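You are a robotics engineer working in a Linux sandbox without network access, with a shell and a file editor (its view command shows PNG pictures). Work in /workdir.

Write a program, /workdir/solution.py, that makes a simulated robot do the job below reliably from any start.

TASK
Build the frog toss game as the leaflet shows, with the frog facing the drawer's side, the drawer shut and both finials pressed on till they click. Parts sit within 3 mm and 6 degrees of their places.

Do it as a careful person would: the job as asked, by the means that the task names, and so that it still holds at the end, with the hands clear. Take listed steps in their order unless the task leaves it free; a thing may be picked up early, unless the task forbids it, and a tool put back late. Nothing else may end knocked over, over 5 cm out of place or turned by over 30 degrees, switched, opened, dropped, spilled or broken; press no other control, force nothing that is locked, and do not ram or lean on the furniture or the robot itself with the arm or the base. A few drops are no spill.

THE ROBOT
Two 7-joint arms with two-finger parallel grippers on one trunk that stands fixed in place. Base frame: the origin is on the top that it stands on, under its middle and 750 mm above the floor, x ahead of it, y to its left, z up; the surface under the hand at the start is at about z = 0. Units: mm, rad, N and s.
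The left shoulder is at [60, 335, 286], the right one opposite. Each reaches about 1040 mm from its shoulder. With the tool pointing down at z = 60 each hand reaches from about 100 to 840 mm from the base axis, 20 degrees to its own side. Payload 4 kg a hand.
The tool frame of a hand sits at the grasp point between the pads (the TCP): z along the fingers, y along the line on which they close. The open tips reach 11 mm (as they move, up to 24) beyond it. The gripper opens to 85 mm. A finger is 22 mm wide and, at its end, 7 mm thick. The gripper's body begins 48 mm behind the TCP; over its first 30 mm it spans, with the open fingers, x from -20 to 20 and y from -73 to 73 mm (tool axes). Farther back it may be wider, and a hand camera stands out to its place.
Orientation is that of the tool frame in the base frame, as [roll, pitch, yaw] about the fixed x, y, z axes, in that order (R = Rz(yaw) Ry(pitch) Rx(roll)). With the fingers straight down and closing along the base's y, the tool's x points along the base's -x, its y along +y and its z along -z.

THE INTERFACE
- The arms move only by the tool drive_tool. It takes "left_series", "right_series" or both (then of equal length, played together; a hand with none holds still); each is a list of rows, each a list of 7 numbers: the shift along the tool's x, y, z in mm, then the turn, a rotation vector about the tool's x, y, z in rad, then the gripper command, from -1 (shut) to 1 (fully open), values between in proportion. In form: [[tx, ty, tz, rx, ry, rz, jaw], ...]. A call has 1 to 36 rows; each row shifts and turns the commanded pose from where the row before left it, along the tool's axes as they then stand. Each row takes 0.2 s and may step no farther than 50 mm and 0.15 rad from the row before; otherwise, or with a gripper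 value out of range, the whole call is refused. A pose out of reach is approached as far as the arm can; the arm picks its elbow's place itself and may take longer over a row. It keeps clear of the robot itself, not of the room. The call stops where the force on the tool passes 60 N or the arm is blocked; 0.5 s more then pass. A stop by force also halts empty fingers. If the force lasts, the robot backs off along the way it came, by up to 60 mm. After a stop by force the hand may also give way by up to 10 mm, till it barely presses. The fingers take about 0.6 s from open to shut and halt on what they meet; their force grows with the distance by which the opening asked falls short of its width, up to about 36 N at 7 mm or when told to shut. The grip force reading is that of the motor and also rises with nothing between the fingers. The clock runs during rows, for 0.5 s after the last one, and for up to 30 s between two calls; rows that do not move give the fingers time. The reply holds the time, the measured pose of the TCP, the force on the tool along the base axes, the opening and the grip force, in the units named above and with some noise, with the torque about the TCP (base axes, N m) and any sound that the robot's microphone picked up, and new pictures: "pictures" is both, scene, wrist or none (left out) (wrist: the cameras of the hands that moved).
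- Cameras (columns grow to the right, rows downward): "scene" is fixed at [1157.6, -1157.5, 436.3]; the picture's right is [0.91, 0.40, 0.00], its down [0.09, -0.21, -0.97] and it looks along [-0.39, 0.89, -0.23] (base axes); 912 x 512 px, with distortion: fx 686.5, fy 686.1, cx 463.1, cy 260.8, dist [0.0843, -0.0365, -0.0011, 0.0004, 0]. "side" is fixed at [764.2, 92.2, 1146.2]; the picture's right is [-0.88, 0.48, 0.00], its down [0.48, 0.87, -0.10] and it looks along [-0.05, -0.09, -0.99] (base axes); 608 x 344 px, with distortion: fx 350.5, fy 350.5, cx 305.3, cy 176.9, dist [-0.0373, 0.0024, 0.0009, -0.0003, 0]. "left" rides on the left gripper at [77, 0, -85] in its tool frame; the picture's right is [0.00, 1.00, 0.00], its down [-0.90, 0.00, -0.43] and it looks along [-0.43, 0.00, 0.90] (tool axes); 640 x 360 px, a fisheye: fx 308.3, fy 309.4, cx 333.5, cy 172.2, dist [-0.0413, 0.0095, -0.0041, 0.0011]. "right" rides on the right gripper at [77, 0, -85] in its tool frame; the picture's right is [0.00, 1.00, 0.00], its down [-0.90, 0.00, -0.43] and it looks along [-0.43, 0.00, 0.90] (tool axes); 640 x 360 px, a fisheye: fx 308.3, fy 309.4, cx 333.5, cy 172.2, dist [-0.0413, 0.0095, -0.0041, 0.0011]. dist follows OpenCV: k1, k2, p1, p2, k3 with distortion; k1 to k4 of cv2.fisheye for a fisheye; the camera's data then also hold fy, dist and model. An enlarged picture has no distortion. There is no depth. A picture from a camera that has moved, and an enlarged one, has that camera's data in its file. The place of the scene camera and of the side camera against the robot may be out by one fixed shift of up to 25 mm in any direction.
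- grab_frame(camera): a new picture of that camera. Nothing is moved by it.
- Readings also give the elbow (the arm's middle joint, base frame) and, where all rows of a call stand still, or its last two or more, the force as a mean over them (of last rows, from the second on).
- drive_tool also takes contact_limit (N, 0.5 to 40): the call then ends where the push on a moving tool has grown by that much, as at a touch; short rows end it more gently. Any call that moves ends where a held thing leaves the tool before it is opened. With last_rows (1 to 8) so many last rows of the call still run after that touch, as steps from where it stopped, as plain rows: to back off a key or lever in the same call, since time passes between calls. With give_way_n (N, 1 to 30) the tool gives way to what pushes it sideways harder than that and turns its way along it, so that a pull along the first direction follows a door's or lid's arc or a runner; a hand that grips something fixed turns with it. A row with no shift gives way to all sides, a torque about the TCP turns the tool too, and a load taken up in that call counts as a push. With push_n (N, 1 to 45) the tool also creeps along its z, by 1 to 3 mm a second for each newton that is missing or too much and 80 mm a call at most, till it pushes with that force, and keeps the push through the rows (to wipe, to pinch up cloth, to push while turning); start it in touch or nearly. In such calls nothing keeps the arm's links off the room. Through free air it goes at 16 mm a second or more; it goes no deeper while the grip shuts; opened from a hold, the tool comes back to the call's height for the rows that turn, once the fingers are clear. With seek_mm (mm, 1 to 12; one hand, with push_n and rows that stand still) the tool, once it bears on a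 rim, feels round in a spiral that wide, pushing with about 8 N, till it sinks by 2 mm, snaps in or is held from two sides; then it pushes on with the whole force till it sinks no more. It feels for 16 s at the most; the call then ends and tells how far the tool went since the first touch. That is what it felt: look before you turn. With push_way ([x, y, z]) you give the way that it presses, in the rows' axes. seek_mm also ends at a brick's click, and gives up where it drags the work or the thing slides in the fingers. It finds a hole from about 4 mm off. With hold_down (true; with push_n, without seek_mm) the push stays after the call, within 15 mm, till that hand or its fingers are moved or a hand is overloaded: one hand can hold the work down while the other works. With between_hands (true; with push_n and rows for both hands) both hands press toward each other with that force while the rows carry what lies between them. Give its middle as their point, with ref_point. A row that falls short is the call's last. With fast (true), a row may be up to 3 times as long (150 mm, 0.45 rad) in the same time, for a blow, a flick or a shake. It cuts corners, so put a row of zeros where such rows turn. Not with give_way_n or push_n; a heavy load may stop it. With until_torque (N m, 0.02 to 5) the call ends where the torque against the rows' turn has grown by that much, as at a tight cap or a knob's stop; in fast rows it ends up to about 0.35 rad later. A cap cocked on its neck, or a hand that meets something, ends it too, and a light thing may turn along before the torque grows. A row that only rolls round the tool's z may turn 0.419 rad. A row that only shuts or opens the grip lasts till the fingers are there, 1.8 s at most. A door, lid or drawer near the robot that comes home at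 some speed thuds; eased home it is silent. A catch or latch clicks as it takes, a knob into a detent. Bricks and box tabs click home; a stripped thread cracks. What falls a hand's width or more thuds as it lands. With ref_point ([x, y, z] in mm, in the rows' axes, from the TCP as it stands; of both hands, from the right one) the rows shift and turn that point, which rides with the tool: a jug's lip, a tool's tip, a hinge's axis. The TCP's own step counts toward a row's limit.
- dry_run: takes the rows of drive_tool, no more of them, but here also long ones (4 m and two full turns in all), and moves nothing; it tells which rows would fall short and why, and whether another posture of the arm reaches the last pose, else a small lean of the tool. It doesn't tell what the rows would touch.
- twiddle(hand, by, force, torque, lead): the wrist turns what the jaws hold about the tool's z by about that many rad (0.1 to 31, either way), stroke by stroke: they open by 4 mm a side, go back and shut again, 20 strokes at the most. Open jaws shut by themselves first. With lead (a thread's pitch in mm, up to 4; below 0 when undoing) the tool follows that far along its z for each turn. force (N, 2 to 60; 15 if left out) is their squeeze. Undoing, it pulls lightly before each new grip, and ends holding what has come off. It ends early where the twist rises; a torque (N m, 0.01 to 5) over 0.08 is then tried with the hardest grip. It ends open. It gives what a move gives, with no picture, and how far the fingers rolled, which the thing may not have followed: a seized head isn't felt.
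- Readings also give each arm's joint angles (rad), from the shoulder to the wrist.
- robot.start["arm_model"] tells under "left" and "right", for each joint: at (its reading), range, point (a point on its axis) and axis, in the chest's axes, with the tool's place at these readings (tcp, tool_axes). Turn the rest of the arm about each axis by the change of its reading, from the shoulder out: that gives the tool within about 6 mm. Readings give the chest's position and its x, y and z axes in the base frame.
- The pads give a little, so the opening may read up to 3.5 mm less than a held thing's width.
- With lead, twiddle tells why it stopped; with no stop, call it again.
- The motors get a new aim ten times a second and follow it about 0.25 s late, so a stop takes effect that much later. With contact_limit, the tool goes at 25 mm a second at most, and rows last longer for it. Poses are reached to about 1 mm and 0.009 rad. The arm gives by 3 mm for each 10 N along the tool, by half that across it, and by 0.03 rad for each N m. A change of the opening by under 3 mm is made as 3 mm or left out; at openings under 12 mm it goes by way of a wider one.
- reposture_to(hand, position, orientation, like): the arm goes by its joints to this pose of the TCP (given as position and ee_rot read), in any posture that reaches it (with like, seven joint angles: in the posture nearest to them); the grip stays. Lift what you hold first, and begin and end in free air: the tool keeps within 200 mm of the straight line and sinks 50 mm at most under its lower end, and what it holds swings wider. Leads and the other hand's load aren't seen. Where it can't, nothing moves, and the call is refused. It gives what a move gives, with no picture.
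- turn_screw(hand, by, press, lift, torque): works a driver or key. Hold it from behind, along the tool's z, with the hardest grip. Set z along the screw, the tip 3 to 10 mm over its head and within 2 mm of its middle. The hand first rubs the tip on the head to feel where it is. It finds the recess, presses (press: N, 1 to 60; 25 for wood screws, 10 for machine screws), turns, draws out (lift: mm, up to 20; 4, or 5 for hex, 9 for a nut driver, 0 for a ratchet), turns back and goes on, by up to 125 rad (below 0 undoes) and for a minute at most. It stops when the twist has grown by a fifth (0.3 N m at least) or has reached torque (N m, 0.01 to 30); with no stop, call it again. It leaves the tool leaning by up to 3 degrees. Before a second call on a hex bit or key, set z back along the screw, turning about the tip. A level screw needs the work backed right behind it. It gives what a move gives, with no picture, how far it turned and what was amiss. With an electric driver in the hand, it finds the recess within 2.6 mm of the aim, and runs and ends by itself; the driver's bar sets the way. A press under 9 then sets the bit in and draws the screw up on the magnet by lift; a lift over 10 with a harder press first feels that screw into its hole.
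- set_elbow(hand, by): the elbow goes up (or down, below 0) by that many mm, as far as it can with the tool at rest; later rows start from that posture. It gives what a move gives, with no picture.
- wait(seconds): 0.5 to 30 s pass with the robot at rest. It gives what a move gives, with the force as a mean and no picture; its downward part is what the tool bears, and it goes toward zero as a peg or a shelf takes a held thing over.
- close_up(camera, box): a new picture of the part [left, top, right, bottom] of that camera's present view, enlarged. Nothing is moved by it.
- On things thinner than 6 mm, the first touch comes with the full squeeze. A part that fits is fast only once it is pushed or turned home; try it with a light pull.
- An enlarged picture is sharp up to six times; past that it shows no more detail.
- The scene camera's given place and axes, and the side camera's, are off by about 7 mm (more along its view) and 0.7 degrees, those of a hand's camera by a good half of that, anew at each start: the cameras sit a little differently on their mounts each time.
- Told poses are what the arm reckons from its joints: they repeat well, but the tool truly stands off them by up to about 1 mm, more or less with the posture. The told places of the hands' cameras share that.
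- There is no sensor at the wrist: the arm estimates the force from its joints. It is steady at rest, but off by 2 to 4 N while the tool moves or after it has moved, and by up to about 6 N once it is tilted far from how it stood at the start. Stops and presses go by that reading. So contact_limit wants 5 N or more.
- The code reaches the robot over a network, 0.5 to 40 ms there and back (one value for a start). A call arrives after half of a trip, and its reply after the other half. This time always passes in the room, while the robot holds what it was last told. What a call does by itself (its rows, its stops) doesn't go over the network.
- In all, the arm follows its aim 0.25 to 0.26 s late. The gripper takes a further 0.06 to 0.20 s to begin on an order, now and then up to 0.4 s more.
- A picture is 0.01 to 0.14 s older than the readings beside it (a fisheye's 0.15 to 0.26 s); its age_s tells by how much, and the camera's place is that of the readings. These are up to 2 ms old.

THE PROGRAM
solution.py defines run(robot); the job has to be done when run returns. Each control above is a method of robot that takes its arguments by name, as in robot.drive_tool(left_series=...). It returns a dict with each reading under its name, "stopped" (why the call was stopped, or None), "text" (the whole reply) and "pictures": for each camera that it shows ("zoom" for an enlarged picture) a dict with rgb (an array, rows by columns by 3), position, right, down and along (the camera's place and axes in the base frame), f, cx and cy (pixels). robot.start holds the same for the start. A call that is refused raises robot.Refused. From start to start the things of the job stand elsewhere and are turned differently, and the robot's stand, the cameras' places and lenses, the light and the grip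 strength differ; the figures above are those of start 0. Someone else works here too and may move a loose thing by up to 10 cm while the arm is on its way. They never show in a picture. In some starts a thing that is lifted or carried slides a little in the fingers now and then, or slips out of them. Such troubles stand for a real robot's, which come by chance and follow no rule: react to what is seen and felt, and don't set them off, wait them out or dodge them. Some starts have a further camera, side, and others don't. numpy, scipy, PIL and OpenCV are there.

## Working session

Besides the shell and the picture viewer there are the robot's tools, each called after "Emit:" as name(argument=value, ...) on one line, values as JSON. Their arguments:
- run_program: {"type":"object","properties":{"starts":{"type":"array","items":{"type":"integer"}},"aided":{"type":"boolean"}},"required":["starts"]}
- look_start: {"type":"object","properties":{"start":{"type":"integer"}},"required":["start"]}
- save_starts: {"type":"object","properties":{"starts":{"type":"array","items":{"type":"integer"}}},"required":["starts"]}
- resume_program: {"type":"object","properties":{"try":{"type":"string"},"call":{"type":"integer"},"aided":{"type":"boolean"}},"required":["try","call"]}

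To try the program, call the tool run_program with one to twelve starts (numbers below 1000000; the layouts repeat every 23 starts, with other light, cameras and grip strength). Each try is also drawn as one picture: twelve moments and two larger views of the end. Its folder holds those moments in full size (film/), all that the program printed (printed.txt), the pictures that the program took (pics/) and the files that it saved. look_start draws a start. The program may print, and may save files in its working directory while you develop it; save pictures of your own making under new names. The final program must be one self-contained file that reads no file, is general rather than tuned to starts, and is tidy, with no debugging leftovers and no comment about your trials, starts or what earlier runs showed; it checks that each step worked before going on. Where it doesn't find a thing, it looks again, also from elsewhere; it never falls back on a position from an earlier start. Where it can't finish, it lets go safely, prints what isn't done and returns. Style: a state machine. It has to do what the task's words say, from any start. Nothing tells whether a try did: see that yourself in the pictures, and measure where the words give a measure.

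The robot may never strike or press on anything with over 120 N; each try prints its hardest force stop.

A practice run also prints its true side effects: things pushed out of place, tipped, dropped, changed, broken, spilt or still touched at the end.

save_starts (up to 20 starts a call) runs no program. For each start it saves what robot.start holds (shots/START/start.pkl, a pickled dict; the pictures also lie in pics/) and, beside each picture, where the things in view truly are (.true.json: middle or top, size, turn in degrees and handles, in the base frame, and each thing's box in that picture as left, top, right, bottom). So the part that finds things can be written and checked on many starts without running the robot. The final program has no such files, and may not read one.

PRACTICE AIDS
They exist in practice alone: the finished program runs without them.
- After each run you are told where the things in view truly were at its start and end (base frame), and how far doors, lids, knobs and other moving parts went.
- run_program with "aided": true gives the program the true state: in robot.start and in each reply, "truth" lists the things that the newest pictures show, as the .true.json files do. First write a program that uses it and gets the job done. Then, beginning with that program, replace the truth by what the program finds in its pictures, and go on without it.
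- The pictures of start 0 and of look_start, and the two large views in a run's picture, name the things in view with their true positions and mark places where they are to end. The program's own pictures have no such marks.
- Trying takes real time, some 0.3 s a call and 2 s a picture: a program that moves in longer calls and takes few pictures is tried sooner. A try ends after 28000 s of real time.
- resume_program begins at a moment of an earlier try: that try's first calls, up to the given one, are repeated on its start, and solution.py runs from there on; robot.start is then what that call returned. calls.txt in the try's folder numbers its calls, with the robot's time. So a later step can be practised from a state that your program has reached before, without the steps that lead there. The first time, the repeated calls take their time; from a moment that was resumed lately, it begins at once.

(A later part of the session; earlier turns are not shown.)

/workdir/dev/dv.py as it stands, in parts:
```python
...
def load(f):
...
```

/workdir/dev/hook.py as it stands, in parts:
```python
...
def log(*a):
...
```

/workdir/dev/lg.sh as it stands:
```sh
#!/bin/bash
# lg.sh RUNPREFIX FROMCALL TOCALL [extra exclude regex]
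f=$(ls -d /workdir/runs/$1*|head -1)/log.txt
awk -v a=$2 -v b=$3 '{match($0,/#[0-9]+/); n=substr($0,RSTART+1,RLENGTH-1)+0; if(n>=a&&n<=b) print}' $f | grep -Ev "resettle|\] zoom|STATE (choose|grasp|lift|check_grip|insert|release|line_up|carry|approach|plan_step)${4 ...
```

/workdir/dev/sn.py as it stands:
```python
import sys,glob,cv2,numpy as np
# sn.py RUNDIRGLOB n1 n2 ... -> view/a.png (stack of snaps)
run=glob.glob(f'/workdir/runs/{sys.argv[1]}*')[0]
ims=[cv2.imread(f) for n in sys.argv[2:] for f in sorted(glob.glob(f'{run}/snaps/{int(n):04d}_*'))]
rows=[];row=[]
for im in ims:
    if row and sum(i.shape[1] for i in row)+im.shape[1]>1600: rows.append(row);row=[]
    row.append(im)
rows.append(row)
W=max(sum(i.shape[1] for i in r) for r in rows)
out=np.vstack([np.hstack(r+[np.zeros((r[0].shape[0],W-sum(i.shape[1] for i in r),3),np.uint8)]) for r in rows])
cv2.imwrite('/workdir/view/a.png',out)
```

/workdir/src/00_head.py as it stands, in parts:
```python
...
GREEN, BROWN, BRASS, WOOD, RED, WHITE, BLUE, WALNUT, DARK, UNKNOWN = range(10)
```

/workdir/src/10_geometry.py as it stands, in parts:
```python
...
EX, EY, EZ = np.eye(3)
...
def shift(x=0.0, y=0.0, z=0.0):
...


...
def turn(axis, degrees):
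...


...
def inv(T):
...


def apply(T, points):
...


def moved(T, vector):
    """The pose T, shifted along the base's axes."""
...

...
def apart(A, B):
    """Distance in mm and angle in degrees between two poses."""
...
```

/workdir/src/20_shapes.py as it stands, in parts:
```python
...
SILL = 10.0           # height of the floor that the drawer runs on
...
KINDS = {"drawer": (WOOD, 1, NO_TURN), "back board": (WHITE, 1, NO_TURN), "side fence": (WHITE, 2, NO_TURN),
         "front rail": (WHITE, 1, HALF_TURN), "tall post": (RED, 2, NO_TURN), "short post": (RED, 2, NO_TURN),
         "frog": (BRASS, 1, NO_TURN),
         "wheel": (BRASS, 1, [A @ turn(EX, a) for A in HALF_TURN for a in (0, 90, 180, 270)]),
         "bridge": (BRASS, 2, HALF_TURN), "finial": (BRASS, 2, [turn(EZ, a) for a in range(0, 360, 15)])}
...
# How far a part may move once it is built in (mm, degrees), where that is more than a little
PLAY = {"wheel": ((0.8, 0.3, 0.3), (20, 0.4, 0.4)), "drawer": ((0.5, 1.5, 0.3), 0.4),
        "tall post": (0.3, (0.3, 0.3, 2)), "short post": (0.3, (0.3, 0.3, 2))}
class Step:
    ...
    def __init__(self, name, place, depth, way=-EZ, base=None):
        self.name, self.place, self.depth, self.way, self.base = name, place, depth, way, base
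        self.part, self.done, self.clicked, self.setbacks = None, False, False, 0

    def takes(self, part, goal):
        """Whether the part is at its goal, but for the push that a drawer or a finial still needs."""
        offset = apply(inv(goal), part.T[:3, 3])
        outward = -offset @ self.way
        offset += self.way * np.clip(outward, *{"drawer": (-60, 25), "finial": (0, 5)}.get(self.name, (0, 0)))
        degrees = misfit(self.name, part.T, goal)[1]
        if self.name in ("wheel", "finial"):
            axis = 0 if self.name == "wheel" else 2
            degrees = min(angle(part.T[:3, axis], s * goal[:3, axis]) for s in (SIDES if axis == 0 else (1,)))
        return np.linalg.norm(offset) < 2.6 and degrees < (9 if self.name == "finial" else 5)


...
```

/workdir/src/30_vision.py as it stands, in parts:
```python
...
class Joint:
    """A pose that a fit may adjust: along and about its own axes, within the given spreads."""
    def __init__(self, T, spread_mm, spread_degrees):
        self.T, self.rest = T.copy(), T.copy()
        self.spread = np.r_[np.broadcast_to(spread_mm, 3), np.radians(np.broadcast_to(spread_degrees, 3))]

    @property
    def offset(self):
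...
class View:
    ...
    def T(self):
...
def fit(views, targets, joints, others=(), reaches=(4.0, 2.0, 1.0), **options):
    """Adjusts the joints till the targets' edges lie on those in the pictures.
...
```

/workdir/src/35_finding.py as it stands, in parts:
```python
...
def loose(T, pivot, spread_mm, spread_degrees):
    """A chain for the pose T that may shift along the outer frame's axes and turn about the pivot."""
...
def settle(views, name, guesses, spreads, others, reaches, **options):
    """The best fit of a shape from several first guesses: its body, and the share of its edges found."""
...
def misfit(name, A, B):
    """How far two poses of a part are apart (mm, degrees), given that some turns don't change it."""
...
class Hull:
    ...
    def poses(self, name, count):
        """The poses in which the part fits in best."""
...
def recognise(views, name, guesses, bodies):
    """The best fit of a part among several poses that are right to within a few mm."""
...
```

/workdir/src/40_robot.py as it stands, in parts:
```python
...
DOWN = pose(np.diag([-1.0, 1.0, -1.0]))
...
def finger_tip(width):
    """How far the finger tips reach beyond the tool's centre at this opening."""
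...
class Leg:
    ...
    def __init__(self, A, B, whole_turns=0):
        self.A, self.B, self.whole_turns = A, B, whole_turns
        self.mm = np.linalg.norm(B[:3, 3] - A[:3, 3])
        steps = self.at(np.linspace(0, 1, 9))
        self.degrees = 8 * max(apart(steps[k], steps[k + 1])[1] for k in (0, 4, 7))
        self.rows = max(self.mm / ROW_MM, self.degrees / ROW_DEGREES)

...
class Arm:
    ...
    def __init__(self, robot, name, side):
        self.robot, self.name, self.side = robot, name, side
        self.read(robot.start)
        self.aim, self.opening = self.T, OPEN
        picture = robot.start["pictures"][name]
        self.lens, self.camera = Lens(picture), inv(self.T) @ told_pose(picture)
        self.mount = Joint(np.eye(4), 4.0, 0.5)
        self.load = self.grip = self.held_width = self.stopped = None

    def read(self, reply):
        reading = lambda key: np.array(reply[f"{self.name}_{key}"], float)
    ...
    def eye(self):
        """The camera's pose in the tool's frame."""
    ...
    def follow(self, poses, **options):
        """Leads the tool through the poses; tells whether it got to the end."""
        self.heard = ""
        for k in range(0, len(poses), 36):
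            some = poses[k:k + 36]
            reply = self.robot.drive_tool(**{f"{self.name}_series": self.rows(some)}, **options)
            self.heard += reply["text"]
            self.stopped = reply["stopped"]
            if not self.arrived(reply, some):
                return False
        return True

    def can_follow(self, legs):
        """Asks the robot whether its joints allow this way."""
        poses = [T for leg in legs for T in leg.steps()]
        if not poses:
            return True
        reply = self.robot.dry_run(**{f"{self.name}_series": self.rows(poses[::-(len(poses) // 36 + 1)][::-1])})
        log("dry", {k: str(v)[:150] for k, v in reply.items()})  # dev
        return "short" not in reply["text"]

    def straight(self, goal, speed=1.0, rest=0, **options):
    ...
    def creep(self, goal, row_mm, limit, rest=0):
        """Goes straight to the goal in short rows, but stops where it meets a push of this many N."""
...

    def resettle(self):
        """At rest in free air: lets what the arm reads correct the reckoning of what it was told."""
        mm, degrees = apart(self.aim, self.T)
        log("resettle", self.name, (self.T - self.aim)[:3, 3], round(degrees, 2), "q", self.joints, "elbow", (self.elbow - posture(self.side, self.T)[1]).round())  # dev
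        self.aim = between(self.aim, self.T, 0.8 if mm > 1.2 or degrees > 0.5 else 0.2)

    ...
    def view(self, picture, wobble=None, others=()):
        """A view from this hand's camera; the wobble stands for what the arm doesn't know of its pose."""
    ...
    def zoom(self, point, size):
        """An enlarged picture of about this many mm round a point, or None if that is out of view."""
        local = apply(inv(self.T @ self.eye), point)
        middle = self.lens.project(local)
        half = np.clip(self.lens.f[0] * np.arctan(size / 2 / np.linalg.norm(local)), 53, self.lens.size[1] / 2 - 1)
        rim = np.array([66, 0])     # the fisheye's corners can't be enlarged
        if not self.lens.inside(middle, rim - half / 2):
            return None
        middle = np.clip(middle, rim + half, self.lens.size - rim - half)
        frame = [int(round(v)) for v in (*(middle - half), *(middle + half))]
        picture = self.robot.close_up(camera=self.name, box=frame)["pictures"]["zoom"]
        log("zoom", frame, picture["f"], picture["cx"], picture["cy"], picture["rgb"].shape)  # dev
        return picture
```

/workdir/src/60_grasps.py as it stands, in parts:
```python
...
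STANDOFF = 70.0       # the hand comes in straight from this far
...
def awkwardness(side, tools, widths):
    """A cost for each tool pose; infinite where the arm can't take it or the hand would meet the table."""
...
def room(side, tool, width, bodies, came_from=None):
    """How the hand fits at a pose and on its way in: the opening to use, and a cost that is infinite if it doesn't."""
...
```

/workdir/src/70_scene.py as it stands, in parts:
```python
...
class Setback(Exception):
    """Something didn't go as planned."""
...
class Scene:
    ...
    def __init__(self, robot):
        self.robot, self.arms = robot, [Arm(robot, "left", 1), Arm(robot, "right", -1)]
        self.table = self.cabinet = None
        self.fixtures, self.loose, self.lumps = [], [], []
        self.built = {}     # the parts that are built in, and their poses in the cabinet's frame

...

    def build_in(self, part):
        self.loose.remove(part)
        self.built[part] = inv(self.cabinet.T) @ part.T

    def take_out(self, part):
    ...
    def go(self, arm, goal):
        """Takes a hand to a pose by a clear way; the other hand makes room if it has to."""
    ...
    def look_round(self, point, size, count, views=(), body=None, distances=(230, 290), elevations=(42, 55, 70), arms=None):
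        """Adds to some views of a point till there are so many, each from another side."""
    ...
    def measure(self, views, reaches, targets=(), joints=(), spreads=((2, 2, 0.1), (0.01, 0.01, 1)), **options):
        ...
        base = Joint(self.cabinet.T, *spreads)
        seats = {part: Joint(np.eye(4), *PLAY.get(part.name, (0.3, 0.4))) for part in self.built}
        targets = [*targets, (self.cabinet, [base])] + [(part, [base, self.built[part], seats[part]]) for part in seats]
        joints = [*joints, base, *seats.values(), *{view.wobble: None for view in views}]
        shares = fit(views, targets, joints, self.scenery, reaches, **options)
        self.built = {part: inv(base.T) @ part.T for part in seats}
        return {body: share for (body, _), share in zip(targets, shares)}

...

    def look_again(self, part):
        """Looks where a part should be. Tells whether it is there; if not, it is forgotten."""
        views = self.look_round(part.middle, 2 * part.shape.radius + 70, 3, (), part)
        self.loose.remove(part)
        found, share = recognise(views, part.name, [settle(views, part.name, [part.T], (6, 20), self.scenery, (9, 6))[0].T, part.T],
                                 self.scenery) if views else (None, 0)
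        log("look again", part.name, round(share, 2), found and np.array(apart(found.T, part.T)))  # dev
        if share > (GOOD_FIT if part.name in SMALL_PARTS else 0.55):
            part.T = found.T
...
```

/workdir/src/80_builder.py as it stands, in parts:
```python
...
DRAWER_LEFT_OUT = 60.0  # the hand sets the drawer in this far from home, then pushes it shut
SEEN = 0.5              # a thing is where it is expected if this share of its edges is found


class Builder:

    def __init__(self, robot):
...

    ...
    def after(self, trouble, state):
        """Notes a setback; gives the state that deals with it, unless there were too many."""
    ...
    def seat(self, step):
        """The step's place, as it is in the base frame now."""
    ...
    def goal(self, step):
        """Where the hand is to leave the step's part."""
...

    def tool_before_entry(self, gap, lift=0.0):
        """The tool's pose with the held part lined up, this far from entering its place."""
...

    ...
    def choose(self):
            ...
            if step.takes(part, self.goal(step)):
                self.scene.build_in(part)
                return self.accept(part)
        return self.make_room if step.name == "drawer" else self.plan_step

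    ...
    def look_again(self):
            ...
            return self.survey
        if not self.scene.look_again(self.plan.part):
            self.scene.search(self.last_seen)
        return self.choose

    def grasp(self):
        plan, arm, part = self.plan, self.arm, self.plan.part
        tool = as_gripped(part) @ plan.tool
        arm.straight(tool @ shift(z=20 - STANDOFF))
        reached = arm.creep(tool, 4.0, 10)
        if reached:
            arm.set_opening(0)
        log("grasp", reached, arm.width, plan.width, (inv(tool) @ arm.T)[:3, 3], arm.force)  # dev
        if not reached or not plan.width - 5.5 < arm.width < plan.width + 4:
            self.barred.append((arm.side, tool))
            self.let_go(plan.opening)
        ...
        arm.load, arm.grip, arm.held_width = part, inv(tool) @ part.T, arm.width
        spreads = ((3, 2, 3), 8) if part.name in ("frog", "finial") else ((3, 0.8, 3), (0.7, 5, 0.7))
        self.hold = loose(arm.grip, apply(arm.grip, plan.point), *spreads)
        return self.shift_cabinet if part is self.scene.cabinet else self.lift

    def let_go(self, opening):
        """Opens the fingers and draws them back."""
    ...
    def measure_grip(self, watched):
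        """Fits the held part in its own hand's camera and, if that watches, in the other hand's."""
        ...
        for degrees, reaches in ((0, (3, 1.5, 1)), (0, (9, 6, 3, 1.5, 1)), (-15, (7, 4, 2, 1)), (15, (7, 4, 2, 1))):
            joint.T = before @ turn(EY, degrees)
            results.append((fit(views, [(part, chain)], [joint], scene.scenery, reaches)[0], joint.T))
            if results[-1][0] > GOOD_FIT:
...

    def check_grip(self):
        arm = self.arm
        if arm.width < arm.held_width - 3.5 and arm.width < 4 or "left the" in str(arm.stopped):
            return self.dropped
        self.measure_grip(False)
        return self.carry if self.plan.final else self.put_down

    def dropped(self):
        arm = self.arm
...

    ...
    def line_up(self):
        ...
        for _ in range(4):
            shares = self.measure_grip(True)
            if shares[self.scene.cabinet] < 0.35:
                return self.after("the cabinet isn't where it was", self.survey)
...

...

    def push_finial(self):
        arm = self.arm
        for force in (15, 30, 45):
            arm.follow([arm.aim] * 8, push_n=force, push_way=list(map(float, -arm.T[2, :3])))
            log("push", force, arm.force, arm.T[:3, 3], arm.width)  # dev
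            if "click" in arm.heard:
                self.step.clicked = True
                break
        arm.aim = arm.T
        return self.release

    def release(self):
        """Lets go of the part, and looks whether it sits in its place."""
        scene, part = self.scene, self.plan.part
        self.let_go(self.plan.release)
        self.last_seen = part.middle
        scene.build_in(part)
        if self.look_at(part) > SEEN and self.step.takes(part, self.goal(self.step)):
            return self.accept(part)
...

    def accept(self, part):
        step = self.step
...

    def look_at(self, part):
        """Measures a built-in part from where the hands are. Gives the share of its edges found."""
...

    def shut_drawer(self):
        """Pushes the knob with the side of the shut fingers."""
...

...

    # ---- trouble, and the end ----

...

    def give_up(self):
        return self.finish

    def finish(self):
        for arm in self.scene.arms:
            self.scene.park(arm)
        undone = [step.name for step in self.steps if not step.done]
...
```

```bash
cd /workdir; W=230 dev/lg.sh 021 424 545 "\] dry|watch|grasp True"; python3 dev/sn.py 021 378 356 418
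```

```text
[614.7 #426] standoff side fence 0.97 [0.91 -0.69 0.26] 0.2
[622.6 #431] grip side fence 1 [0.88] [0.88] [-0.72 0.76 0.52 0.08 0.83 0.01] wob [0. 0. 0.] aim [0.93 0.04 -0.04]
[629.7 #437] grip side fence 2 [0.87] [0.88 0.86 0.88 0.78 0.85 0.73 0.63 0.65 0.92 0. 0.87 0.7 0.91 0.82] [-0.66 0.65 0.7 -0. 0.37 0.02] wob [0.13 -0.4 0.04] [-0.91 -1.02 -0.17] aim [-0.22 0.14 0.1]
[629.7 #437] line up [-0.46 -0.34 -15.91] 0.5
[632.9 #440] grip side fence 2 [0.88] [0.9 0.87 0.89 0.75 0.86 0.79 0.63 0.75 0.93 0. 0.89 0.72 0.9 0.79] [-0.67 0.67 0.87 -0.01 0.42 0.04] wob [0.08 -0.28 0.22] [-0.83 -1.06 -0.65] aim [-0.32 0.15 0.]
[632.9 #440] line up [0.61 -0.24 0.33] 0.15
[635.1 #441] entry [0.15 -0.23 0.17] [0.6 -0.6 -0.4]
[637.4 #442] entered [0.16 0.16 0.47] [-0.2 -0.8 -0.2]
[644.7 #443] inserted [0.62 0.74 0.27] [0.6 -1. 2.9]
[644.7 #445] grip side fence 2 [0.9] [0.92 0.88 0.87 0.73 0.82 0.71 0.71 0.73 0.94 0. 0.91 0.9 0.87 0.8] [-0.55 0.66 1.38 -0.16 0.37 -0.04] wob [0.14 -0.27 0.25] [-0.71 -1.03 -0.42] aim [0.62 0.74 1.27]
[644.7 #445] short -0.27 [-0.55 0.4 -0.27] 0.21
[650.1 #450] check side fence 2 0.88 [-0.7 0.33 -0.24] [0.86 0.25]
[650.1 #450] plan ('right', 'finial', ([0. , 0. , 13.5]), (24), 40, 40, 'lean', 0, 0) 0.0 43608 2
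[657.3 #455] standoff finial 0.92 [-0.69 0.29 -0.43] 1.1
[664.8 #460] grip finial 1 [0.93] [0.93] [-0.49 -0.03 0.98 0.46 0.76 -2.08] wob [0. 0. 0.] aim [0.87 -0.59 0.15]
[673.3 #466] grip finial 2 [0.86] [0.88 0.82 0. 0.79 0.73 0.47 0.59 0.95 0.93 0.92 0. 0.9 0.85 0.91 0.] [0.65 0.07 -0.84 1.78 0.88 -0.92] wob [0.17 -0.19 0.22] [0.27 -0.23 -1.11] aim [-0.62 -0.15 -0.27]
[673.3 #466] line up [1.81 -0.71 -17.32] 1.55
[676.0 #469] grip finial 2 [0.87] [0.88 0.87 0. 0.75 0.8 0.52 0.5 0.95 0.86 0.91 0. 0.73 0.84 0.91 0.] [0.38 0.01 -0.27 0.94 0.66 -2.48] wob [0.36 -0.11 -0.05] [0.76 -0.37 -0.95] aim [-0.76 -0.27 -0.48]
[676.0 #469] line up [0.77 -0.1 0.69] 2.25
[678.2 #472] grip finial 2 [0.85] [0.87 0.84 0. 0.67 0.79 0.44 0. 0.95 0.92 0.92 0. 0.92 0.83 0.91 0.] [0.35 0.04 -0.26 1.1 0.69 -2.87] wob [0.36 -0.19 -0.09] [0.67 -0.45 -0.95] aim [-0.74 -0.08 -0.79]
[678.2 #472] line up [0.78 0.05 0.7] 0.59
[680.1 #473] entry [-0.66 0.22 -1.] [-1.6 0.3 0.6]
[682.2 #474] inserted [-0.15 0.62 1.7] [-2. -0.3 4.7]
[682.2 #476] grip finial 2 [0.84] [0.86 0.87 0. 0.75 0.9 0.48 0. 0.95 0.91 0.91 0. 0.92 0.8 0.9 0.] [0.19 -0.01 -0.01 0.33 1.09 -6.75] wob [0.45 -0.2 -0.34] [0.93 -0.61 -0.78] aim [-0.15 0.62 2.7]
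[682.2 #476] short 1.68 [0.05 -0.72 1.68] 3.71
[682.2 #476] STATE push_finial finial
[685.1 #477] TEXT drive_tool heard: snap
[685.1 #477] push 15 [-2.8 -1.1 14.8] [379.2 116.9 208.5] 23.6
[687.2 #478] push 30 [-2.9 -0.8 29.] [380.1 118.4 208.] 23.6
[689.3 #479] push 45 [-3.7 -3.9 44.8] [380. 118.6 199.9] 23.6
[694.0 #484] check finial 2 0.34 [-3.04 0.14 -7.66] [8.09 4.32]
[694.0 #484] SETBACK the finial doesn't sit in its place
[694.0 #484] STATE look_again finial
[705.4 #495] look again finial 0.85 [8.95 10.14]
[705.4 #495] STATE press_finial finial
[705.4 #495] plan ('right', 'finial', ([0. , 0. , 13.5]), (24), 40, 40, 'lean', 10, 10) 0.27 14269 1
[708.1 #498] standoff finial 0.93 [0.29 -0.32 -0.85] 1.3
[715.9 #503] grip finial 1 [0.93] [0.93] [-0.64 -0.08 1.74 0.01 5.41 3.11] wob [0. 0. 0.] aim [-0.85 -0.11 1.58]
[725.5 #511] grip finial 2 [0.81] [0.87 0.81 0. 0.75 0.38 0. 0.68 0. 0.79 0. 0.61 0.92 0.82 0. 0.85 0.] [0.86 0.07 0.54 0.03 0.75 3.83] wob [-0.38 0.3 -0.23] [0.28 -0.91 -0.69] aim [-0.23 0.2 0.11]
[725.5 #511] line up [1.54 -0.91 -18.13] 5.67
[728.3 #514] grip finial 2 [0.88] [0.89 0.8 0. 0. 0.75 0. 0.71 0. 0.8 0. 0.61 0.91 0.81 0. 0.88 0.] [0.86 0.08 0.5 0.06 1.09 4.88] wob [-0.18 0.37 -0.04] [0.01 -0.83 -0.88] aim [-0.15 -0.19 -0.32]
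[728.3 #514] line up [-0.25 -0.47 0.34] 1.34
[730.1 #515] entry [0.38 -0.86 0.33] [-0.7 0.7 0.7]
[732.2 #516] inserted [0.38 -0.16 1.53] [1.1 -0.8 7.1]
[732.2 #518] grip finial 2 [0.82] [0.85 0.81 0. 0. 0.69 0. 0.73 0. 0.83 0. 0.61 0.91 0.78 0. 0.88 0.] [0.6 0.12 0.69 1.02 1.75 -0.05] wob [0.01 0.37 -0.31] [-0.4 -0.7 -0.7] aim [0.38 -0.16 2.53]
[732.2 #518] short 1.66 [0.04 -0.46 1.66] 4.68
[732.2 #518] STATE push_finial finial
[735.2 #519] TEXT drive_tool heard: snap
[735.2 #519] push 15 [1.3 0.3 14.1] [595.4 35.2 208.4] 24.0
[737.3 #520] push 30 [1.3 -0.1 25.8] [598.3 35.4 201.5] 23.6
[739.4 #521] push 45 [-2.2 -3.4 45.3] [599.4 35.6 199.8] 23.6
[742.2 #523] STOP drive_tool stopped in row 2 (right hand): the force on the tool changed by as much as was asked; the commanded pose now lies on the row's line, as far along as the tool got
[743.7 #526] check finial 2 0.22 [-4.22 -3.5 -7.68] [9.07 6.01]
[743.7 #526] SETBACK the finial doesn't sit in its place
[743.7 #526] STATE look_again finial
[755.2 #537] look again finial 0.75 [11.18 7.]
[755.2 #537] plan ('left', 'finial', ([0. , 0. , 13.5]), (24), 40, 40, 'lean', 10, 0) 0.12 27399 1
[759.5 #540] standoff finial 0.81 [-0.18 0.04 0.02] 4.9
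[767.3 #545] grip finial 1 [0.85] [0.85] [-1.78 0.71 2.06 1.55 5.09 -0.47] wob [0. 0. 0.] aim [-0.46 -0.14 0.73]
```

View /workdir/view/a.png

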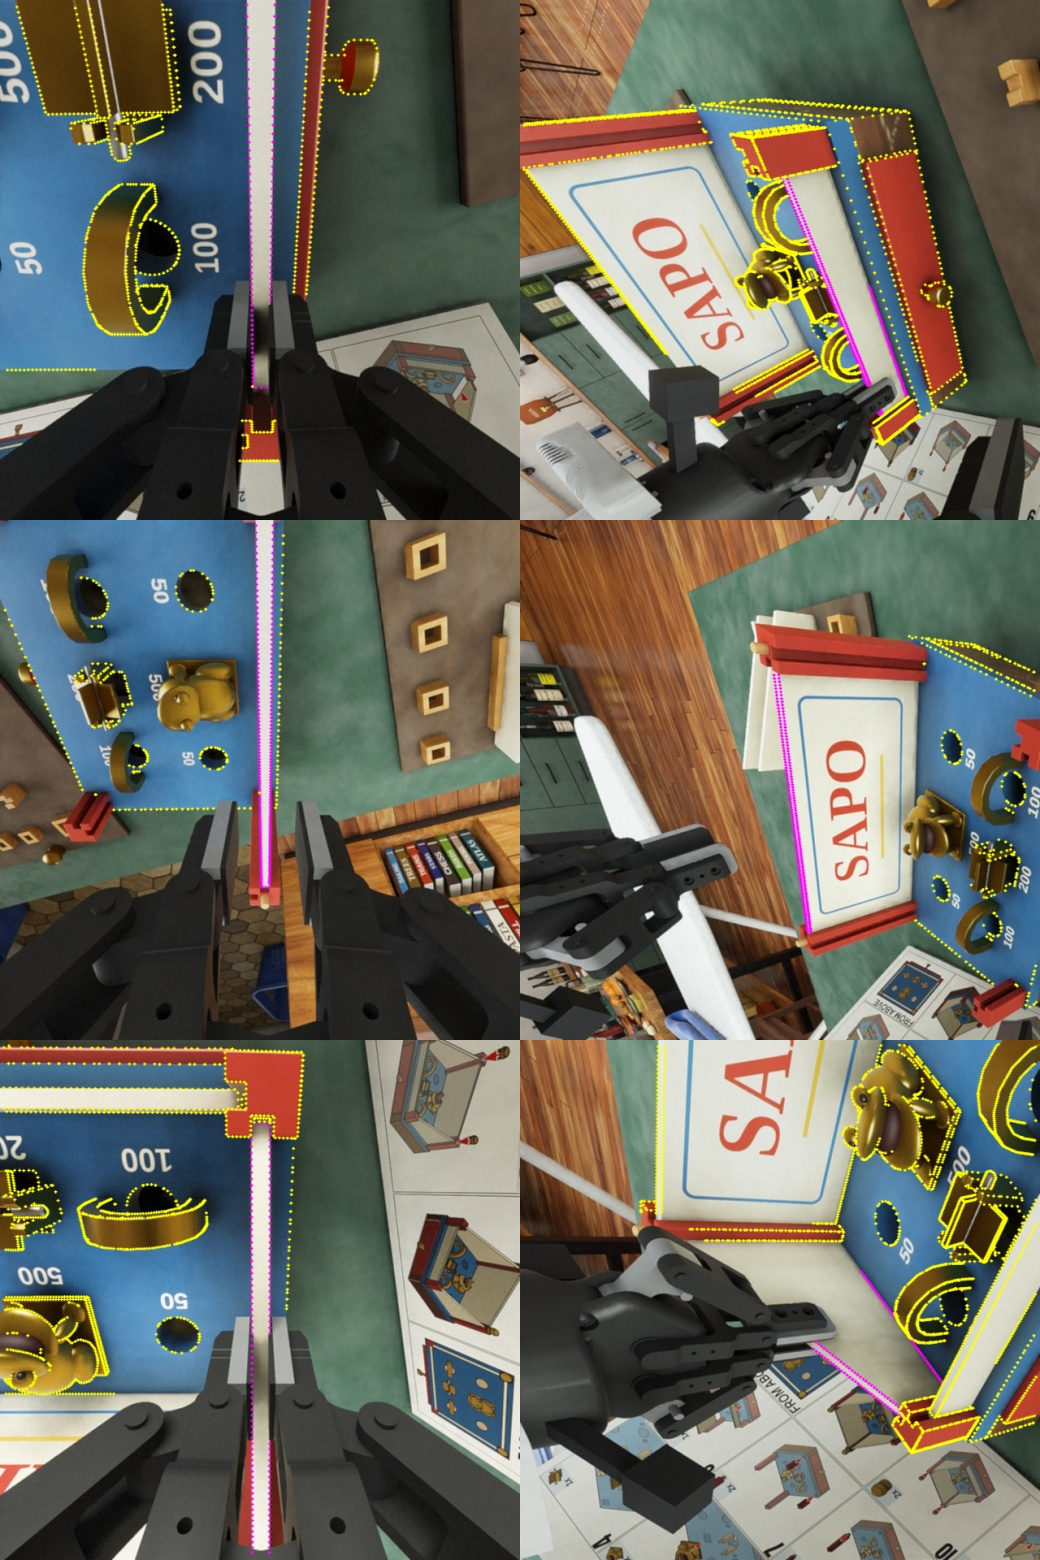

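```bash
cd /workdir; python3 - <<'EOF'
p='/workdir/src/40_robot.py'; s=open(p).read()
s=s.replace('''        self.heard = ""
        for k in''','''        for k in''')
s=s.replace('''            self.heard += reply["text"]
''','''            self.clicked |= "snap" in reply["text"] or "click" in reply["text"]
''')
s=s.replace('''        self.load = self.grip = self.held_width = self.stopped = None
''','''        self.load = self.grip = self.held_width = self.stopped = None
        self.clicked = False
''')
s=s.replace('''        log("dry", {k: str(v)[:150] for k, v in reply.items()})  # dev
''','''        if "short" in reply["text"]: log("dry", reply["text"][:130])  # dev
''')
s=s.replace('''        log("zoom", frame, picture["f"], picture["cx"], picture["cy"], picture["rgb"].shape)  # dev
''','''        if picture["f"] < 250: log("WIDE zoom", frame, picture["f"])  # dev
''')
s=s.replace('''    def resettle(self):''','''    def press(self, force):
        """Pushes straight down with this many N for two seconds."""
        self.follow([self.aim] * 10, push_n=force, push_way=list(map(float, -self.T[2, :3])))
        self.aim = self.T

    def resettle(self):''')
open(p,'w').write(s)

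p='/workdir/src/70_scene.py'; s=open(p).read()
s=s.replace("# the parts that are built in, and their poses in the cabinet's frame","# the parts that are built in, each with a joint for its pose in the cabinet's frame")
s=s.replace('''    def build_in(self, part):
        self.loose.remove(part)
        self.built[part] = inv(self.cabinet.T) @ part.T
''','''    def build_in(self, part, T):
        self.loose.remove(part)
        self.built[part] = Joint(inv(self.cabinet.T) @ T, *PLAY.get(part.name, (0.3, 0.4)))
''')
s=s.replace('''        seats = {part: Joint(np.eye(4), *PLAY.get(part.name, (0.3, 0.4))) for part in self.built}
        targets = [*targets, (self.cabinet, [base])] + [(part, [base, self.built[part], seats[part]]) for part in seats]
        joints = [*joints, base, *seats.values(), *{view.wobble: None for view in views}]
        shares = fit(views, targets, joints, self.scenery, reaches, **options)
        self.built = {part: inv(base.T) @ part.T for part in seats}
''','''        targets = [*targets, (self.cabinet, [base])] + [(part, [base, seat]) for part, seat in self.built.items()]
        joints = [*joints, base, *self.built.values(), *{view.wobble: None for view in views}]
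        shares = fit(views, targets, joints, self.scenery, reaches, **options)
''')
s=s.replace('''    def look_again(self, part):
        """Looks where a part should be. Tells whether it is there; if not, it is forgotten."""
        views = self.look_round(part.middle, 2 * part.shape.radius + 70, 3, (), part)
        self.loose.remove(part)
        found, share = recognise(views, part.name, [settle(views, part.name, [part.T], (6, 20), self.scenery, (9, 6))[0].T, part.T],
                                 self.scenery) if views else (None, 0)
''','''    def look_again(self, part, guesses=()):
        """Looks where a part should be. Tells whether it is there; if not, it is forgotten."""
        views = self.look_round(part.middle, 2 * part.shape.radius + 70, 3, (), part)
        self.loose.remove(part)
        near = settle(views, part.name, [part.T], (6, 20), self.scenery, (9, 6))[0].T
        found, share = recognise(views, part.name, [near, part.T, *guesses], self.scenery)
''')
open(p,'w').write(s)

p='/workdir/src/20_shapes.py'; s=open(p).read()
s=s.replace('''        degrees = misfit(self.name, part.T, goal)[1]
''','''        if KINDS[self.name][0] == WHITE:     # the grooves hide a board's ends, and hold it lengthwise
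            offset[0] -= np.clip(offset[0], -5, 5)
        degrees = misfit(self.name, part.T, goal)[1]
''')
s=s.replace('''"drawer": ((0.5, 1.5, 0.3), 0.4),''','''"drawer": ((0.5, 3, 0.3), 0.4), "finial": ((0.4, 0.4, 1), (1, 1, 0.01)),''')
open(p,'w').write(s)

p='/workdir/src/80_builder.py'; s=open(p).read()
s=s.replace('''                self.scene.build_in(part)
                return self.accept(part)''','''                self.scene.build_in(part, self.seated(part))
                return self.accept(part)''')
s=s.replace('''    def tool_before_entry(self''','''    def seated(self, part):
        """The pose that the part has if it sits in the step's place."""
        if part.name in ("drawer", "wheel"):
            return part.T
        return min((self.seat(self.step) @ symmetry for symmetry in KINDS[part.name][2]), key=lambda T: apart(T, part.T)[1])

    def tool_before_entry(self''')
s=s.replace('''        if not self.scene.look_again(self.plan.part):
''','''        seat = self.goal(self.step) @ self.plan.symmetry
        near_seat = self.plan.final and np.linalg.norm(seat[:3, 3] - self.plan.part.T[:3, 3]) < 30
        if not self.scene.look_again(self.plan.part, [seat] * int(near_seat)):
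''')
s=s.replace('''        spreads = ((3, 2, 3), 8) if part.name in ("frog", "finial") else ((3, 0.8, 3), (0.7, 5, 0.7))
        self.hold = loose(arm.grip, apply(arm.grip, plan.point), *spreads)
''','''        arm.clicked, self.hold = False, held_chain(part.name, arm.grip, plan.point)
''')
a=s.index("    def check_grip(self):"); b=s.index("    def dropped(self):")
s=s[:a]+'''    def check_grip(self):
        arm = self.arm
        if arm.width < min(arm.held_width - 1.5, 4):
            return self.dropped
        self.measure_grip(False)
        return self.carry if self.plan.final else self.put_down

'''+s[b:]
s=s.replace('''        self.measure_grip(True)
        short =''','''        if step.name == "finial" and arm.clicked:
            return self.release
        self.measure_grip(True)
        short =''')
a=s.index("    def push_finial(self):"); b=s.index("    def accept(self, part):")
s=s[:a]+'''    def push_finial(self):
        """Pushes the finial on as hard as the fingers' hold allows."""
        self.arm.press(FINIAL_PUSH)
        log("push", self.arm.force, self.arm.T[:3, 3], self.arm.width)  # dev
        return self.release

    def release(self):
        """Lets go of the part, and looks whether it sits in its place."""
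        scene, step, part = self.scene, self.step, self.plan.part
        self.let_go(self.plan.release)
        self.last_seen, step.clicked = part.middle, part.name == "finial" and self.arm.clicked
        scene.build_in(part, self.seated(part))
        if self.look_at(part) > SEEN and step.takes(part, self.goal(step)) or step.clicked:
            return self.accept(part)
        scene.take_out(part)
        return self.after(f"the {part.name} doesn't sit in its place", self.look_again)

'''+s[b:]
a=s.index("    def shut_drawer(self):"); b=s.index("    # ---- trouble")
s=s[:a]+'''    def shut_fingers_at(self, options):
        """Takes the shut fingers of a hand to the easiest of some poses; each option lists the poses it has to reach."""
        costs = {(arm, k): awkwardness(arm.side, np.array(poses), 0).max() + 1.5 * (arm is not self.arm)
                 + apart(arm.T, poses[0])[1] / 90 + room(arm.side, poses[0], 0, self.scene.obstacles)[1]
                 for arm in self.scene.arms for k, poses in enumerate(options)}
        arm, k = min(costs, key=costs.get)
        if not np.isfinite(costs[arm, k]):
            raise Setback("no hand can get there")
        arm.opening = 0
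        self.scene.go(arm, options[k][0] @ shift(z=-STANDOFF))
        if not arm.creep(options[k][0], 5.0, 12):
            raise Setback("something is in the fingers' way")
        return arm, options[k]

    def shut_drawer(self):
        """Pushes the knob with the side of the shut fingers."""
        step, drawer, way = self.step, self.step.part, self.way(self.step)
        tools = [shift(0, -42, 22) @ turn(EX, lean) @ shift(z=12) @ turn(EZ, degrees) @ DOWN
                 for degrees in (-90, 90) for lean in (0, 12)]
        arm, (_, home) = self.shut_fingers_at([(drawer.T @ shift(y=-10) @ tool, self.seat(step) @ tool) for tool in tools])
        arm.creep(moved(home, -8 * way), 4.0, 15)
        arm.creep(moved(home, 3 * way), 1.5, 25)
        log("shut", (arm.T - home)[:3, 3], arm.force)  # dev
        self.scene.built[drawer].reset(step.place @ shift(y=min((arm.T - home)[:3, 3] @ way, 0)))
        arm.straight(moved(arm.aim, -12 * way))
        arm.straight(arm.aim @ shift(z=-STANDOFF), rest=2)
        arm.resettle()
        step.done = self.look_at(drawer) > SEEN and misfit("drawer", drawer.T, self.seat(step))[0] < 1.8
        return self.choose if step.done else self.after("the drawer isn't shut", self.choose)

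    def press_finial(self):
        """Presses on the finial's top with the shut fingers till it clicks."""
        step, finial = self.step, self.step.part
        top = self.seat(step) @ shift(z=finial.shape.high[2] + finger_tip(0) + 10)
        arm, _ = self.shut_fingers_at([(top @ turn(EZ, degrees) @ turn(axis, lean) @ DOWN,) for degrees in range(0, 360, 30)
                                       for axis, lean in ((EY, 0), (EY, -8), (EY, 8))])
        arm.clicked = False
        arm.creep(moved(arm.aim, -11 * EZ), 2.0, 8)
        for force in (30, 45):
            if not arm.clicked:
                arm.press(force)
                log("press", force, arm.force, arm.T[:3, 3] - top[:3, 3], arm.width)  # dev
        arm.straight(moved(arm.aim, STANDOFF * EZ), rest=2)
        arm.resettle()
        share = self.look_at(finial)
        step.done = arm.clicked or (step.setbacks > 0 and share > SEEN and misfit("finial", finial.T, self.seat(step))[0] < 1)
        return self.choose if step.done else self.after("the finial didn't click", self.choose)

'''+s[b:]
s=s.replace('''    def give_up(self):
        return self.finish
''','''    def give_up(self):
        """Puts what the hand holds back where it came from."""
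        if self.plan and self.arm.load:
            self.lower(self.origin)
        return self.finish
''')
s=s.replace('''        plan, arm, part = self.plan, self.arm, self.plan.part
        tool = plan.target @ inv(arm.grip)
        self.scene.go(arm, moved(tool, 30 * EZ))
        arm.creep(moved(tool, -0.5 * EZ), 2.5, 7)
        part.rests.append(plan.target[2, :3])
        self.last_seen = part.middle
        self.let_go(plan.release)
        return self.look_again if len(part.rests) < 4 else self.after(f"the {part.name} is hard to turn over", self.look_again)
''','''        part = self.plan.part
        self.lower(self.plan.target)
        part.rests.append(self.plan.target[2, :3])
        self.step.regrasps += 1
        return self.look_again if self.step.regrasps < 4 else self.after(f"the {part.name} is hard to turn over", self.look_again)

    def lower(self, target):
        arm = self.arm
        tool = target @ inv(arm.grip)
        self.scene.go(arm, moved(tool, 30 * EZ))
        arm.creep(moved(tool, -0.5 * EZ), 2.5, 7)
        log("lowered", (arm.T - tool)[:3, 3], arm.force)  # dev
        self.last_seen = arm.load.middle
        self.let_go(self.plan.release)
''')
s=s.replace('''SEEN = 0.5 ''','''FINIAL_PUSH = 18.0      # N; under a harder push the finial would slide in the fingers
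SEEN = 0.5 ''')
s=s.replace('''class Builder:
''','''def held_chain(name, grip, point):
    """A chain for a held part's pose in the tool's frame. Flat pads leave a flat part few ways to move."""
    if name in ("frog", "finial"):
        return [Joint(grip @ shift(*point), 3, (8, 8, 8 if name == "frog" else 0.01)), shift(*-point)]
    return loose(grip, apply(grip, point), (3, 0.8, 3), (0.7, 5, 0.7))


class Builder:
''')
s=s.replace("            joint.T = before @ turn(EY, degrees)\n","            joint.T = before @ turn(before[1, :3], degrees)\n")
open(p,'w').write(s)
p='/workdir/src/20_shapes.py'; s=open(p).read()
s=s.replace("self.part, self.done, self.clicked, self.setbacks = None, False, False, 0","self.part, self.done, self.clicked, self.setbacks, self.regrasps = None, False, False, 0, 0")
open(p,'w').write(s)
p='/workdir/src/30_vision.py'; s=open(p).read()
s=s.replace('''        self.T, self.rest = T.copy(), T.copy()
        self.spread = np.r_[np.broadcast_to(spread_mm, 3), np.radians(np.broadcast_to(spread_degrees, 3))]
''','''        self.reset(T)
        self.spread = np.r_[np.broadcast_to(spread_mm, 3), np.radians(np.broadcast_to(spread_degrees, 3))]

    def reset(self, T):
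        self.T, self.rest = T.copy(), T.copy()
''')
open(p,'w').write(s)
EOF
dev/build.sh dev/hook.py
```

```text
(no output)
```

Emit:
run_program(starts=[0,1,3,4])

```text
start 0: the program ran to its end; ended at 168 s after 140 calls; force stops 0; side effects: none; picture: runs/022_start0/film.png
truly, at the start (base frame, mm): frog game cabinet middle [558.0, 54.0, 48.0], turned 105.0 degrees; short post middle [510.0, 260.0, 40.0], turned 90.0 degrees; short post middle [515.0, 301.0, 38.0], turned 5.0 degrees; tall post middle [635.0, 260.0, 77.0], turned 90.0 degrees; tall post middle [700.0, 260.0, 77.0], turned 90.0 degrees; back board middle [610.0, 455.0, 61.0], turned 180.0 degrees; front rail middle [610.0, 413.0, 23.0], turned 180.0 degrees; side fence middle [645.0, 371.0, 58.0], turned 180.0 degrees; side fence middle [645.0, 329.0, 58.0], turned 180.0 degrees; brass bridge middle [728.0, -381.0, 27.0], turned -81.0 degrees; brass bridge middle [686.0, -226.0, 31.0], turned 155.0 degrees; brass frog middle [683.0, -173.0, 40.0], turned 88.0 degrees; paddle wheel middle [613.0, -221.0, 30.0], turned 88.0 degrees; token drawer middle [502.0, -247.0, 30.0], turned 88.0 degrees; finial middle [597.0, -396.0, 12.0], turned -4.0 degrees; finial middle [611.0, -301.0, 20.0], turned 88.0 degrees
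truly, at the end (base frame, mm): frog game cabinet middle [558.0, 54.0, 48.0], turned 105.0 degrees; short post middle [510.0, 260.0, 40.0], turned 90.0 degrees; short post middle [515.0, 301.0, 38.0], turned 5.0 degrees; tall post middle [635.0, 260.0, 77.0], turned 90.0 degrees; tall post middle [700.0, 260.0, 77.0], turned 90.0 degrees; back board middle [610.0, 455.0, 61.0], turned 180.0 degrees; front rail middle [610.0, 413.0, 23.0], turned 180.0 degrees; side fence middle [645.0, 371.0, 58.0], turned 180.0 degrees; side fence middle [645.0, 329.0, 58.0], turned 180.0 degrees; brass bridge middle [728.0, -381.0, 27.0], turned -81.0 degrees; brass bridge middle [686.0, -226.0, 31.0], turned 155.0 degrees; brass frog middle [683.0, -173.0, 40.0], turned 88.0 degrees; paddle wheel middle [613.0, -221.0, 30.0], turned 88.0 degrees; token drawer middle [503.0, -248.0, 30.0], turned 88.0 degrees; finial middle [597.0, -396.0, 12.0], turned -4.0 degrees; finial middle [611.0, -301.0, 20.0], turned 88.0 degrees
drawer: the right hand has no clear way
drawer: the right hand has no clear way
drawer: the right hand has no clear way
drawer: the right hand has no clear way
drawer: the right hand has no clear way
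drawer: the right hand has no clear way
drawer: the right hand has no clear way
drawer: the right hand has no clear way
drawer: the right hand has no clear way
drawer: the right hand has no clear way
drawer: the right hand has no clear way
Not done: drawer, frog, wheel, bridge, bridge, tall post, tall post, short post, short post, back board, front rail, side fence, side fence, finial, finial

start 1: the program ran to its end; ended at 1012 s after 751 calls; force stops 0; side effects: none; picture: runs/022_start1/film.png
truly, at the start (base frame, mm): frog game cabinet middle [457.0, -11.0, 48.0], turned 148.0 degrees; short post middle [427.0, 305.0, 38.0], turned 135.0 degrees; short post middle [560.0, 119.0, 11.0], turned 52.0 degrees; tall post middle [584.0, 208.0, 77.0], turned 85.0 degrees; tall post middle [649.0, 202.0, 77.0], turned 85.0 degrees; back board middle [577.0, 404.0, 61.0], turned 175.0 degrees; front rail middle [573.0, 363.0, 23.0], turned 175.0 degrees; side fence middle [604.0, 318.0, 58.0], turned 175.0 degrees; side fence middle [601.0, 276.0, 58.0], turned 175.0 degrees; brass bridge middle [587.0, -375.0, 31.0], turned -30.0 degrees; brass bridge middle [688.0, -274.0, 23.0], turned 98.0 degrees; brass frog middle [633.0, -225.0, 40.0], turned 90.0 degrees; paddle wheel middle [564.0, -275.0, 30.0], turned 90.0 degrees; token drawer middle [454.0, -305.0, 30.0], turned 90.0 degrees; finial middle [677.0, -446.0, 12.0], turned -18.0 degrees; finial middle [665.0, -335.0, 20.0], turned 41.0 degrees
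truly, at the end (base frame, mm): frog game cabinet middle [481.0, -7.0, 48.0], turned -21.0 degrees; short post middle [344.0, -43.0, 83.0], turned -21.0 degrees; short post middle [561.0, 119.0, 11.0], turned -29.0 degrees; tall post middle [618.0, 28.0, 120.0], turned 159.0 degrees; tall post middle [401.0, 109.0, 120.0], turned -111.0 degrees; back board middle [577.0, 404.0, 61.0], turned 175.0 degrees; front rail middle [573.0, 363.0, 23.0], turned 175.0 degrees; side fence middle [604.0, 318.0, 58.0], turned 175.0 degrees; side fence middle [601.0, 276.0, 58.0], turned 175.0 degrees; brass bridge middle [408.0, -19.0, 82.0], turned -21.0 degrees; brass bridge middle [528.0, -64.0, 82.0], turned 159.0 degrees; brass frog middle [492.0, 23.0, 88.0], turned -21.0 degrees; paddle wheel middle [466.0, -44.0, 88.0], turned -21.0 degrees; token drawer middle [469.0, -41.0, 32.0], turned -21.0 degrees; finial middle [677.0, -446.0, 12.0], turned -18.0 degrees; finial middle [665.0, -335.0, 20.0], turned 41.0 degrees
drawer: the cabinet isn't where it was
wheel: the right arm was stopped on its way: stopped in row 9 (right hand): the held thing left the tool; the commanded pose is now the measured one
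wheel: the wheel slipped out of the fingers
short post: the short post is hard to turn over
short post: the short post is hard to turn over
short post: the short post is hard to turn over
short post: the short post is hard to turn over
short post: the short post is hard to turn over
short post: the short post is hard to turn over
short post: the short post is hard to turn over
short post: the short post is hard to turn over
short post: the short post is hard to turn over
short post: the short post is hard to turn over
short post: the short post is hard to turn over
Not done: short post, back board, front rail, side fence, side fence, finial, finial

start 3: the program ran to its end; ended at 790 s after 576 calls; force stops 0; side effects: none; picture: runs/022_start3/film.png
truly, at the start (base frame, mm): frog game cabinet middle [597.0, 57.0, 48.0], turned -14.0 degrees; short post middle [470.0, 282.0, 38.0], turned -175.0 degrees; short post middle [581.0, 476.0, 30.0], turned -52.0 degrees; tall post middle [601.0, 247.0, 77.0], turned 87.0 degrees; tall post middle [666.0, 244.0, 77.0], turned 87.0 degrees; back board middle [586.0, 444.0, 61.0], turned 177.0 degrees; front rail middle [584.0, 402.0, 23.0], turned 177.0 degrees; side fence middle [617.0, 358.0, 58.0], turned 177.0 degrees; side fence middle [614.0, 316.0, 58.0], turned 177.0 degrees; brass bridge middle [693.0, -393.0, 27.0], turned 66.0 degrees; brass bridge middle [672.0, -254.0, 34.0], turned 90.0 degrees; brass frog middle [749.0, -180.0, 30.0], turned -27.0 degrees; paddle wheel middle [607.0, -219.0, 30.0], turned 90.0 degrees; token drawer middle [497.0, -248.0, 30.0], turned 90.0 degrees; finial middle [598.0, -397.0, 12.0], turned 107.0 degrees; finial middle [715.0, -244.0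, 20.0], turned -104.0 degrees
truly, at the end (base frame, mm): frog game cabinet middle [489.0, 31.0, 48.0], turned -10.0 degrees; short post middle [361.0, -27.0, 83.0], turned -10.0 degrees; short post middle [590.0, -69.0, 83.0], turned 80.0 degrees; tall post middle [618.0, 90.0, 120.0], turned 170.0 degrees; tall post middle [390.0, 132.0, 120.0], turned -100.0 degrees; back board middle [504.0, 112.0, 121.0], turned -10.0 degrees; front rail middle [476.0, -48.0, 83.0], turned 170.0 degrees; side fence middle [376.0, 52.0, 118.0], turned 80.0 degrees; side fence middle [604.0, 11.0, 118.0], turned 80.0 degrees; brass bridge middle [546.0, -16.0, 82.0], turned -11.0 degrees; brass bridge middle [420.0, 7.0, 82.0], turned -11.0 degrees; brass frog middle [495.0, 63.0, 88.0], turned -11.0 degrees; paddle wheel middle [483.0, -8.0, 88.0], turned -11.0 degrees; token drawer middle [484.0, -4.0, 32.0], turned -10.0 degrees; finial middle [618.0, 90.0, 190.0], turned -134.0 degrees; finial middle [390.0, 132.0, 190.0], turned -89.0 degrees
The game is built.

start 4: the program ran to its end; ended at 294 s after 463 calls; force stops 0; side effects: none; picture: runs/022_start4/film.png
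truly, at the start (base frame, mm): frog game cabinet middle [553.0, 59.0, 48.0], turned 177.0 degrees; short post middle [356.0, 345.0, 38.0], turned -76.0 degrees; short post middle [480.0, 466.0, 30.0], turned 90.0 degrees; tall post middle [540.0, 238.0, 77.0], turned 88.0 degrees; tall post middle [605.0, 236.0, 77.0], turned 88.0 degrees; back board middle [521.0, 433.0, 61.0], turned 178.0 degrees; front rail middle [519.0, 391.0, 23.0], turned 178.0 degrees; side fence middle [553.0, 348.0, 58.0], turned 178.0 degrees; side fence middle [552.0, 306.0, 58.0], turned 178.0 degrees; brass bridge middle [665.0, -397.0, 27.0], turned -63.0 degrees; brass bridge middle [685.0, -281.0, 27.0], turned -117.0 degrees; brass frog middle [559.0, -139.0, 37.0], turned -59.0 degrees; paddle wheel middle [564.0, -225.0, 30.0], turned 90.0 degrees; token drawer middle [411.0, -204.0, 30.0], turned 86.0 degrees; finial middle [577.0, -398.0, 12.0], turned -157.0 degrees; finial middle [565.0, -305.0, 20.0], turned 90.0 degrees
truly, at the end (base frame, mm): frog game cabinet middle [510.0, 49.0, 48.0], turned 90.0 degrees; short post middle [356.0, 345.0, 38.0], turned -76.0 degrees; short post middle [480.0, 466.0, 30.0], turned 90.0 degrees; tall post middle [540.0, 238.0, 77.0], turned 88.0 degrees; tall post middle [605.0, 236.0, 77.0], turned 88.0 degrees; back board middle [521.0, 433.0, 61.0], turned 178.0 degrees; front rail middle [519.0, 391.0, 23.0], turned 178.0 degrees; side fence middle [553.0, 348.0, 58.0], turned 178.0 degrees; side fence middle [552.0, 306.0, 58.0], turned 178.0 degrees; brass bridge middle [665.0, -397.0, 27.0], turned -63.0 degrees; brass bridge middle [685.0, -281.0, 27.0], turned -117.0 degrees; brass frog middle [559.0, -139.0, 37.0],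 turned -59.0 degrees; paddle wheel middle [564.0, -225.0, 30.0], turned 90.0 degrees; token drawer middle [412.0, -204.0, 30.0], turned 86.0 degrees; finial middle [577.0, -398.0, 12.0], turned -157.0 degrees; finial middle [565.0, -305.0, 20.0], turned 90.0 degrees
drawer: the left hand has no clear way
drawer: the right hand has no clear way
drawer: the right hand has no clear way
drawer: the right hand has no clear way
drawer: the right hand has no clear way
drawer: the right hand has no clear way
drawer: the right hand has no clear way
drawer: the right hand has no clear way
drawer: the right hand has no clear way
drawer: the right hand has no clear way
drawer: the right hand has no clear way
Not done: drawer, frog, wheel, bridge, bridge, tall post, tall post, short post, short post, back board, front rail, side fence, side fence, finial, finial
```

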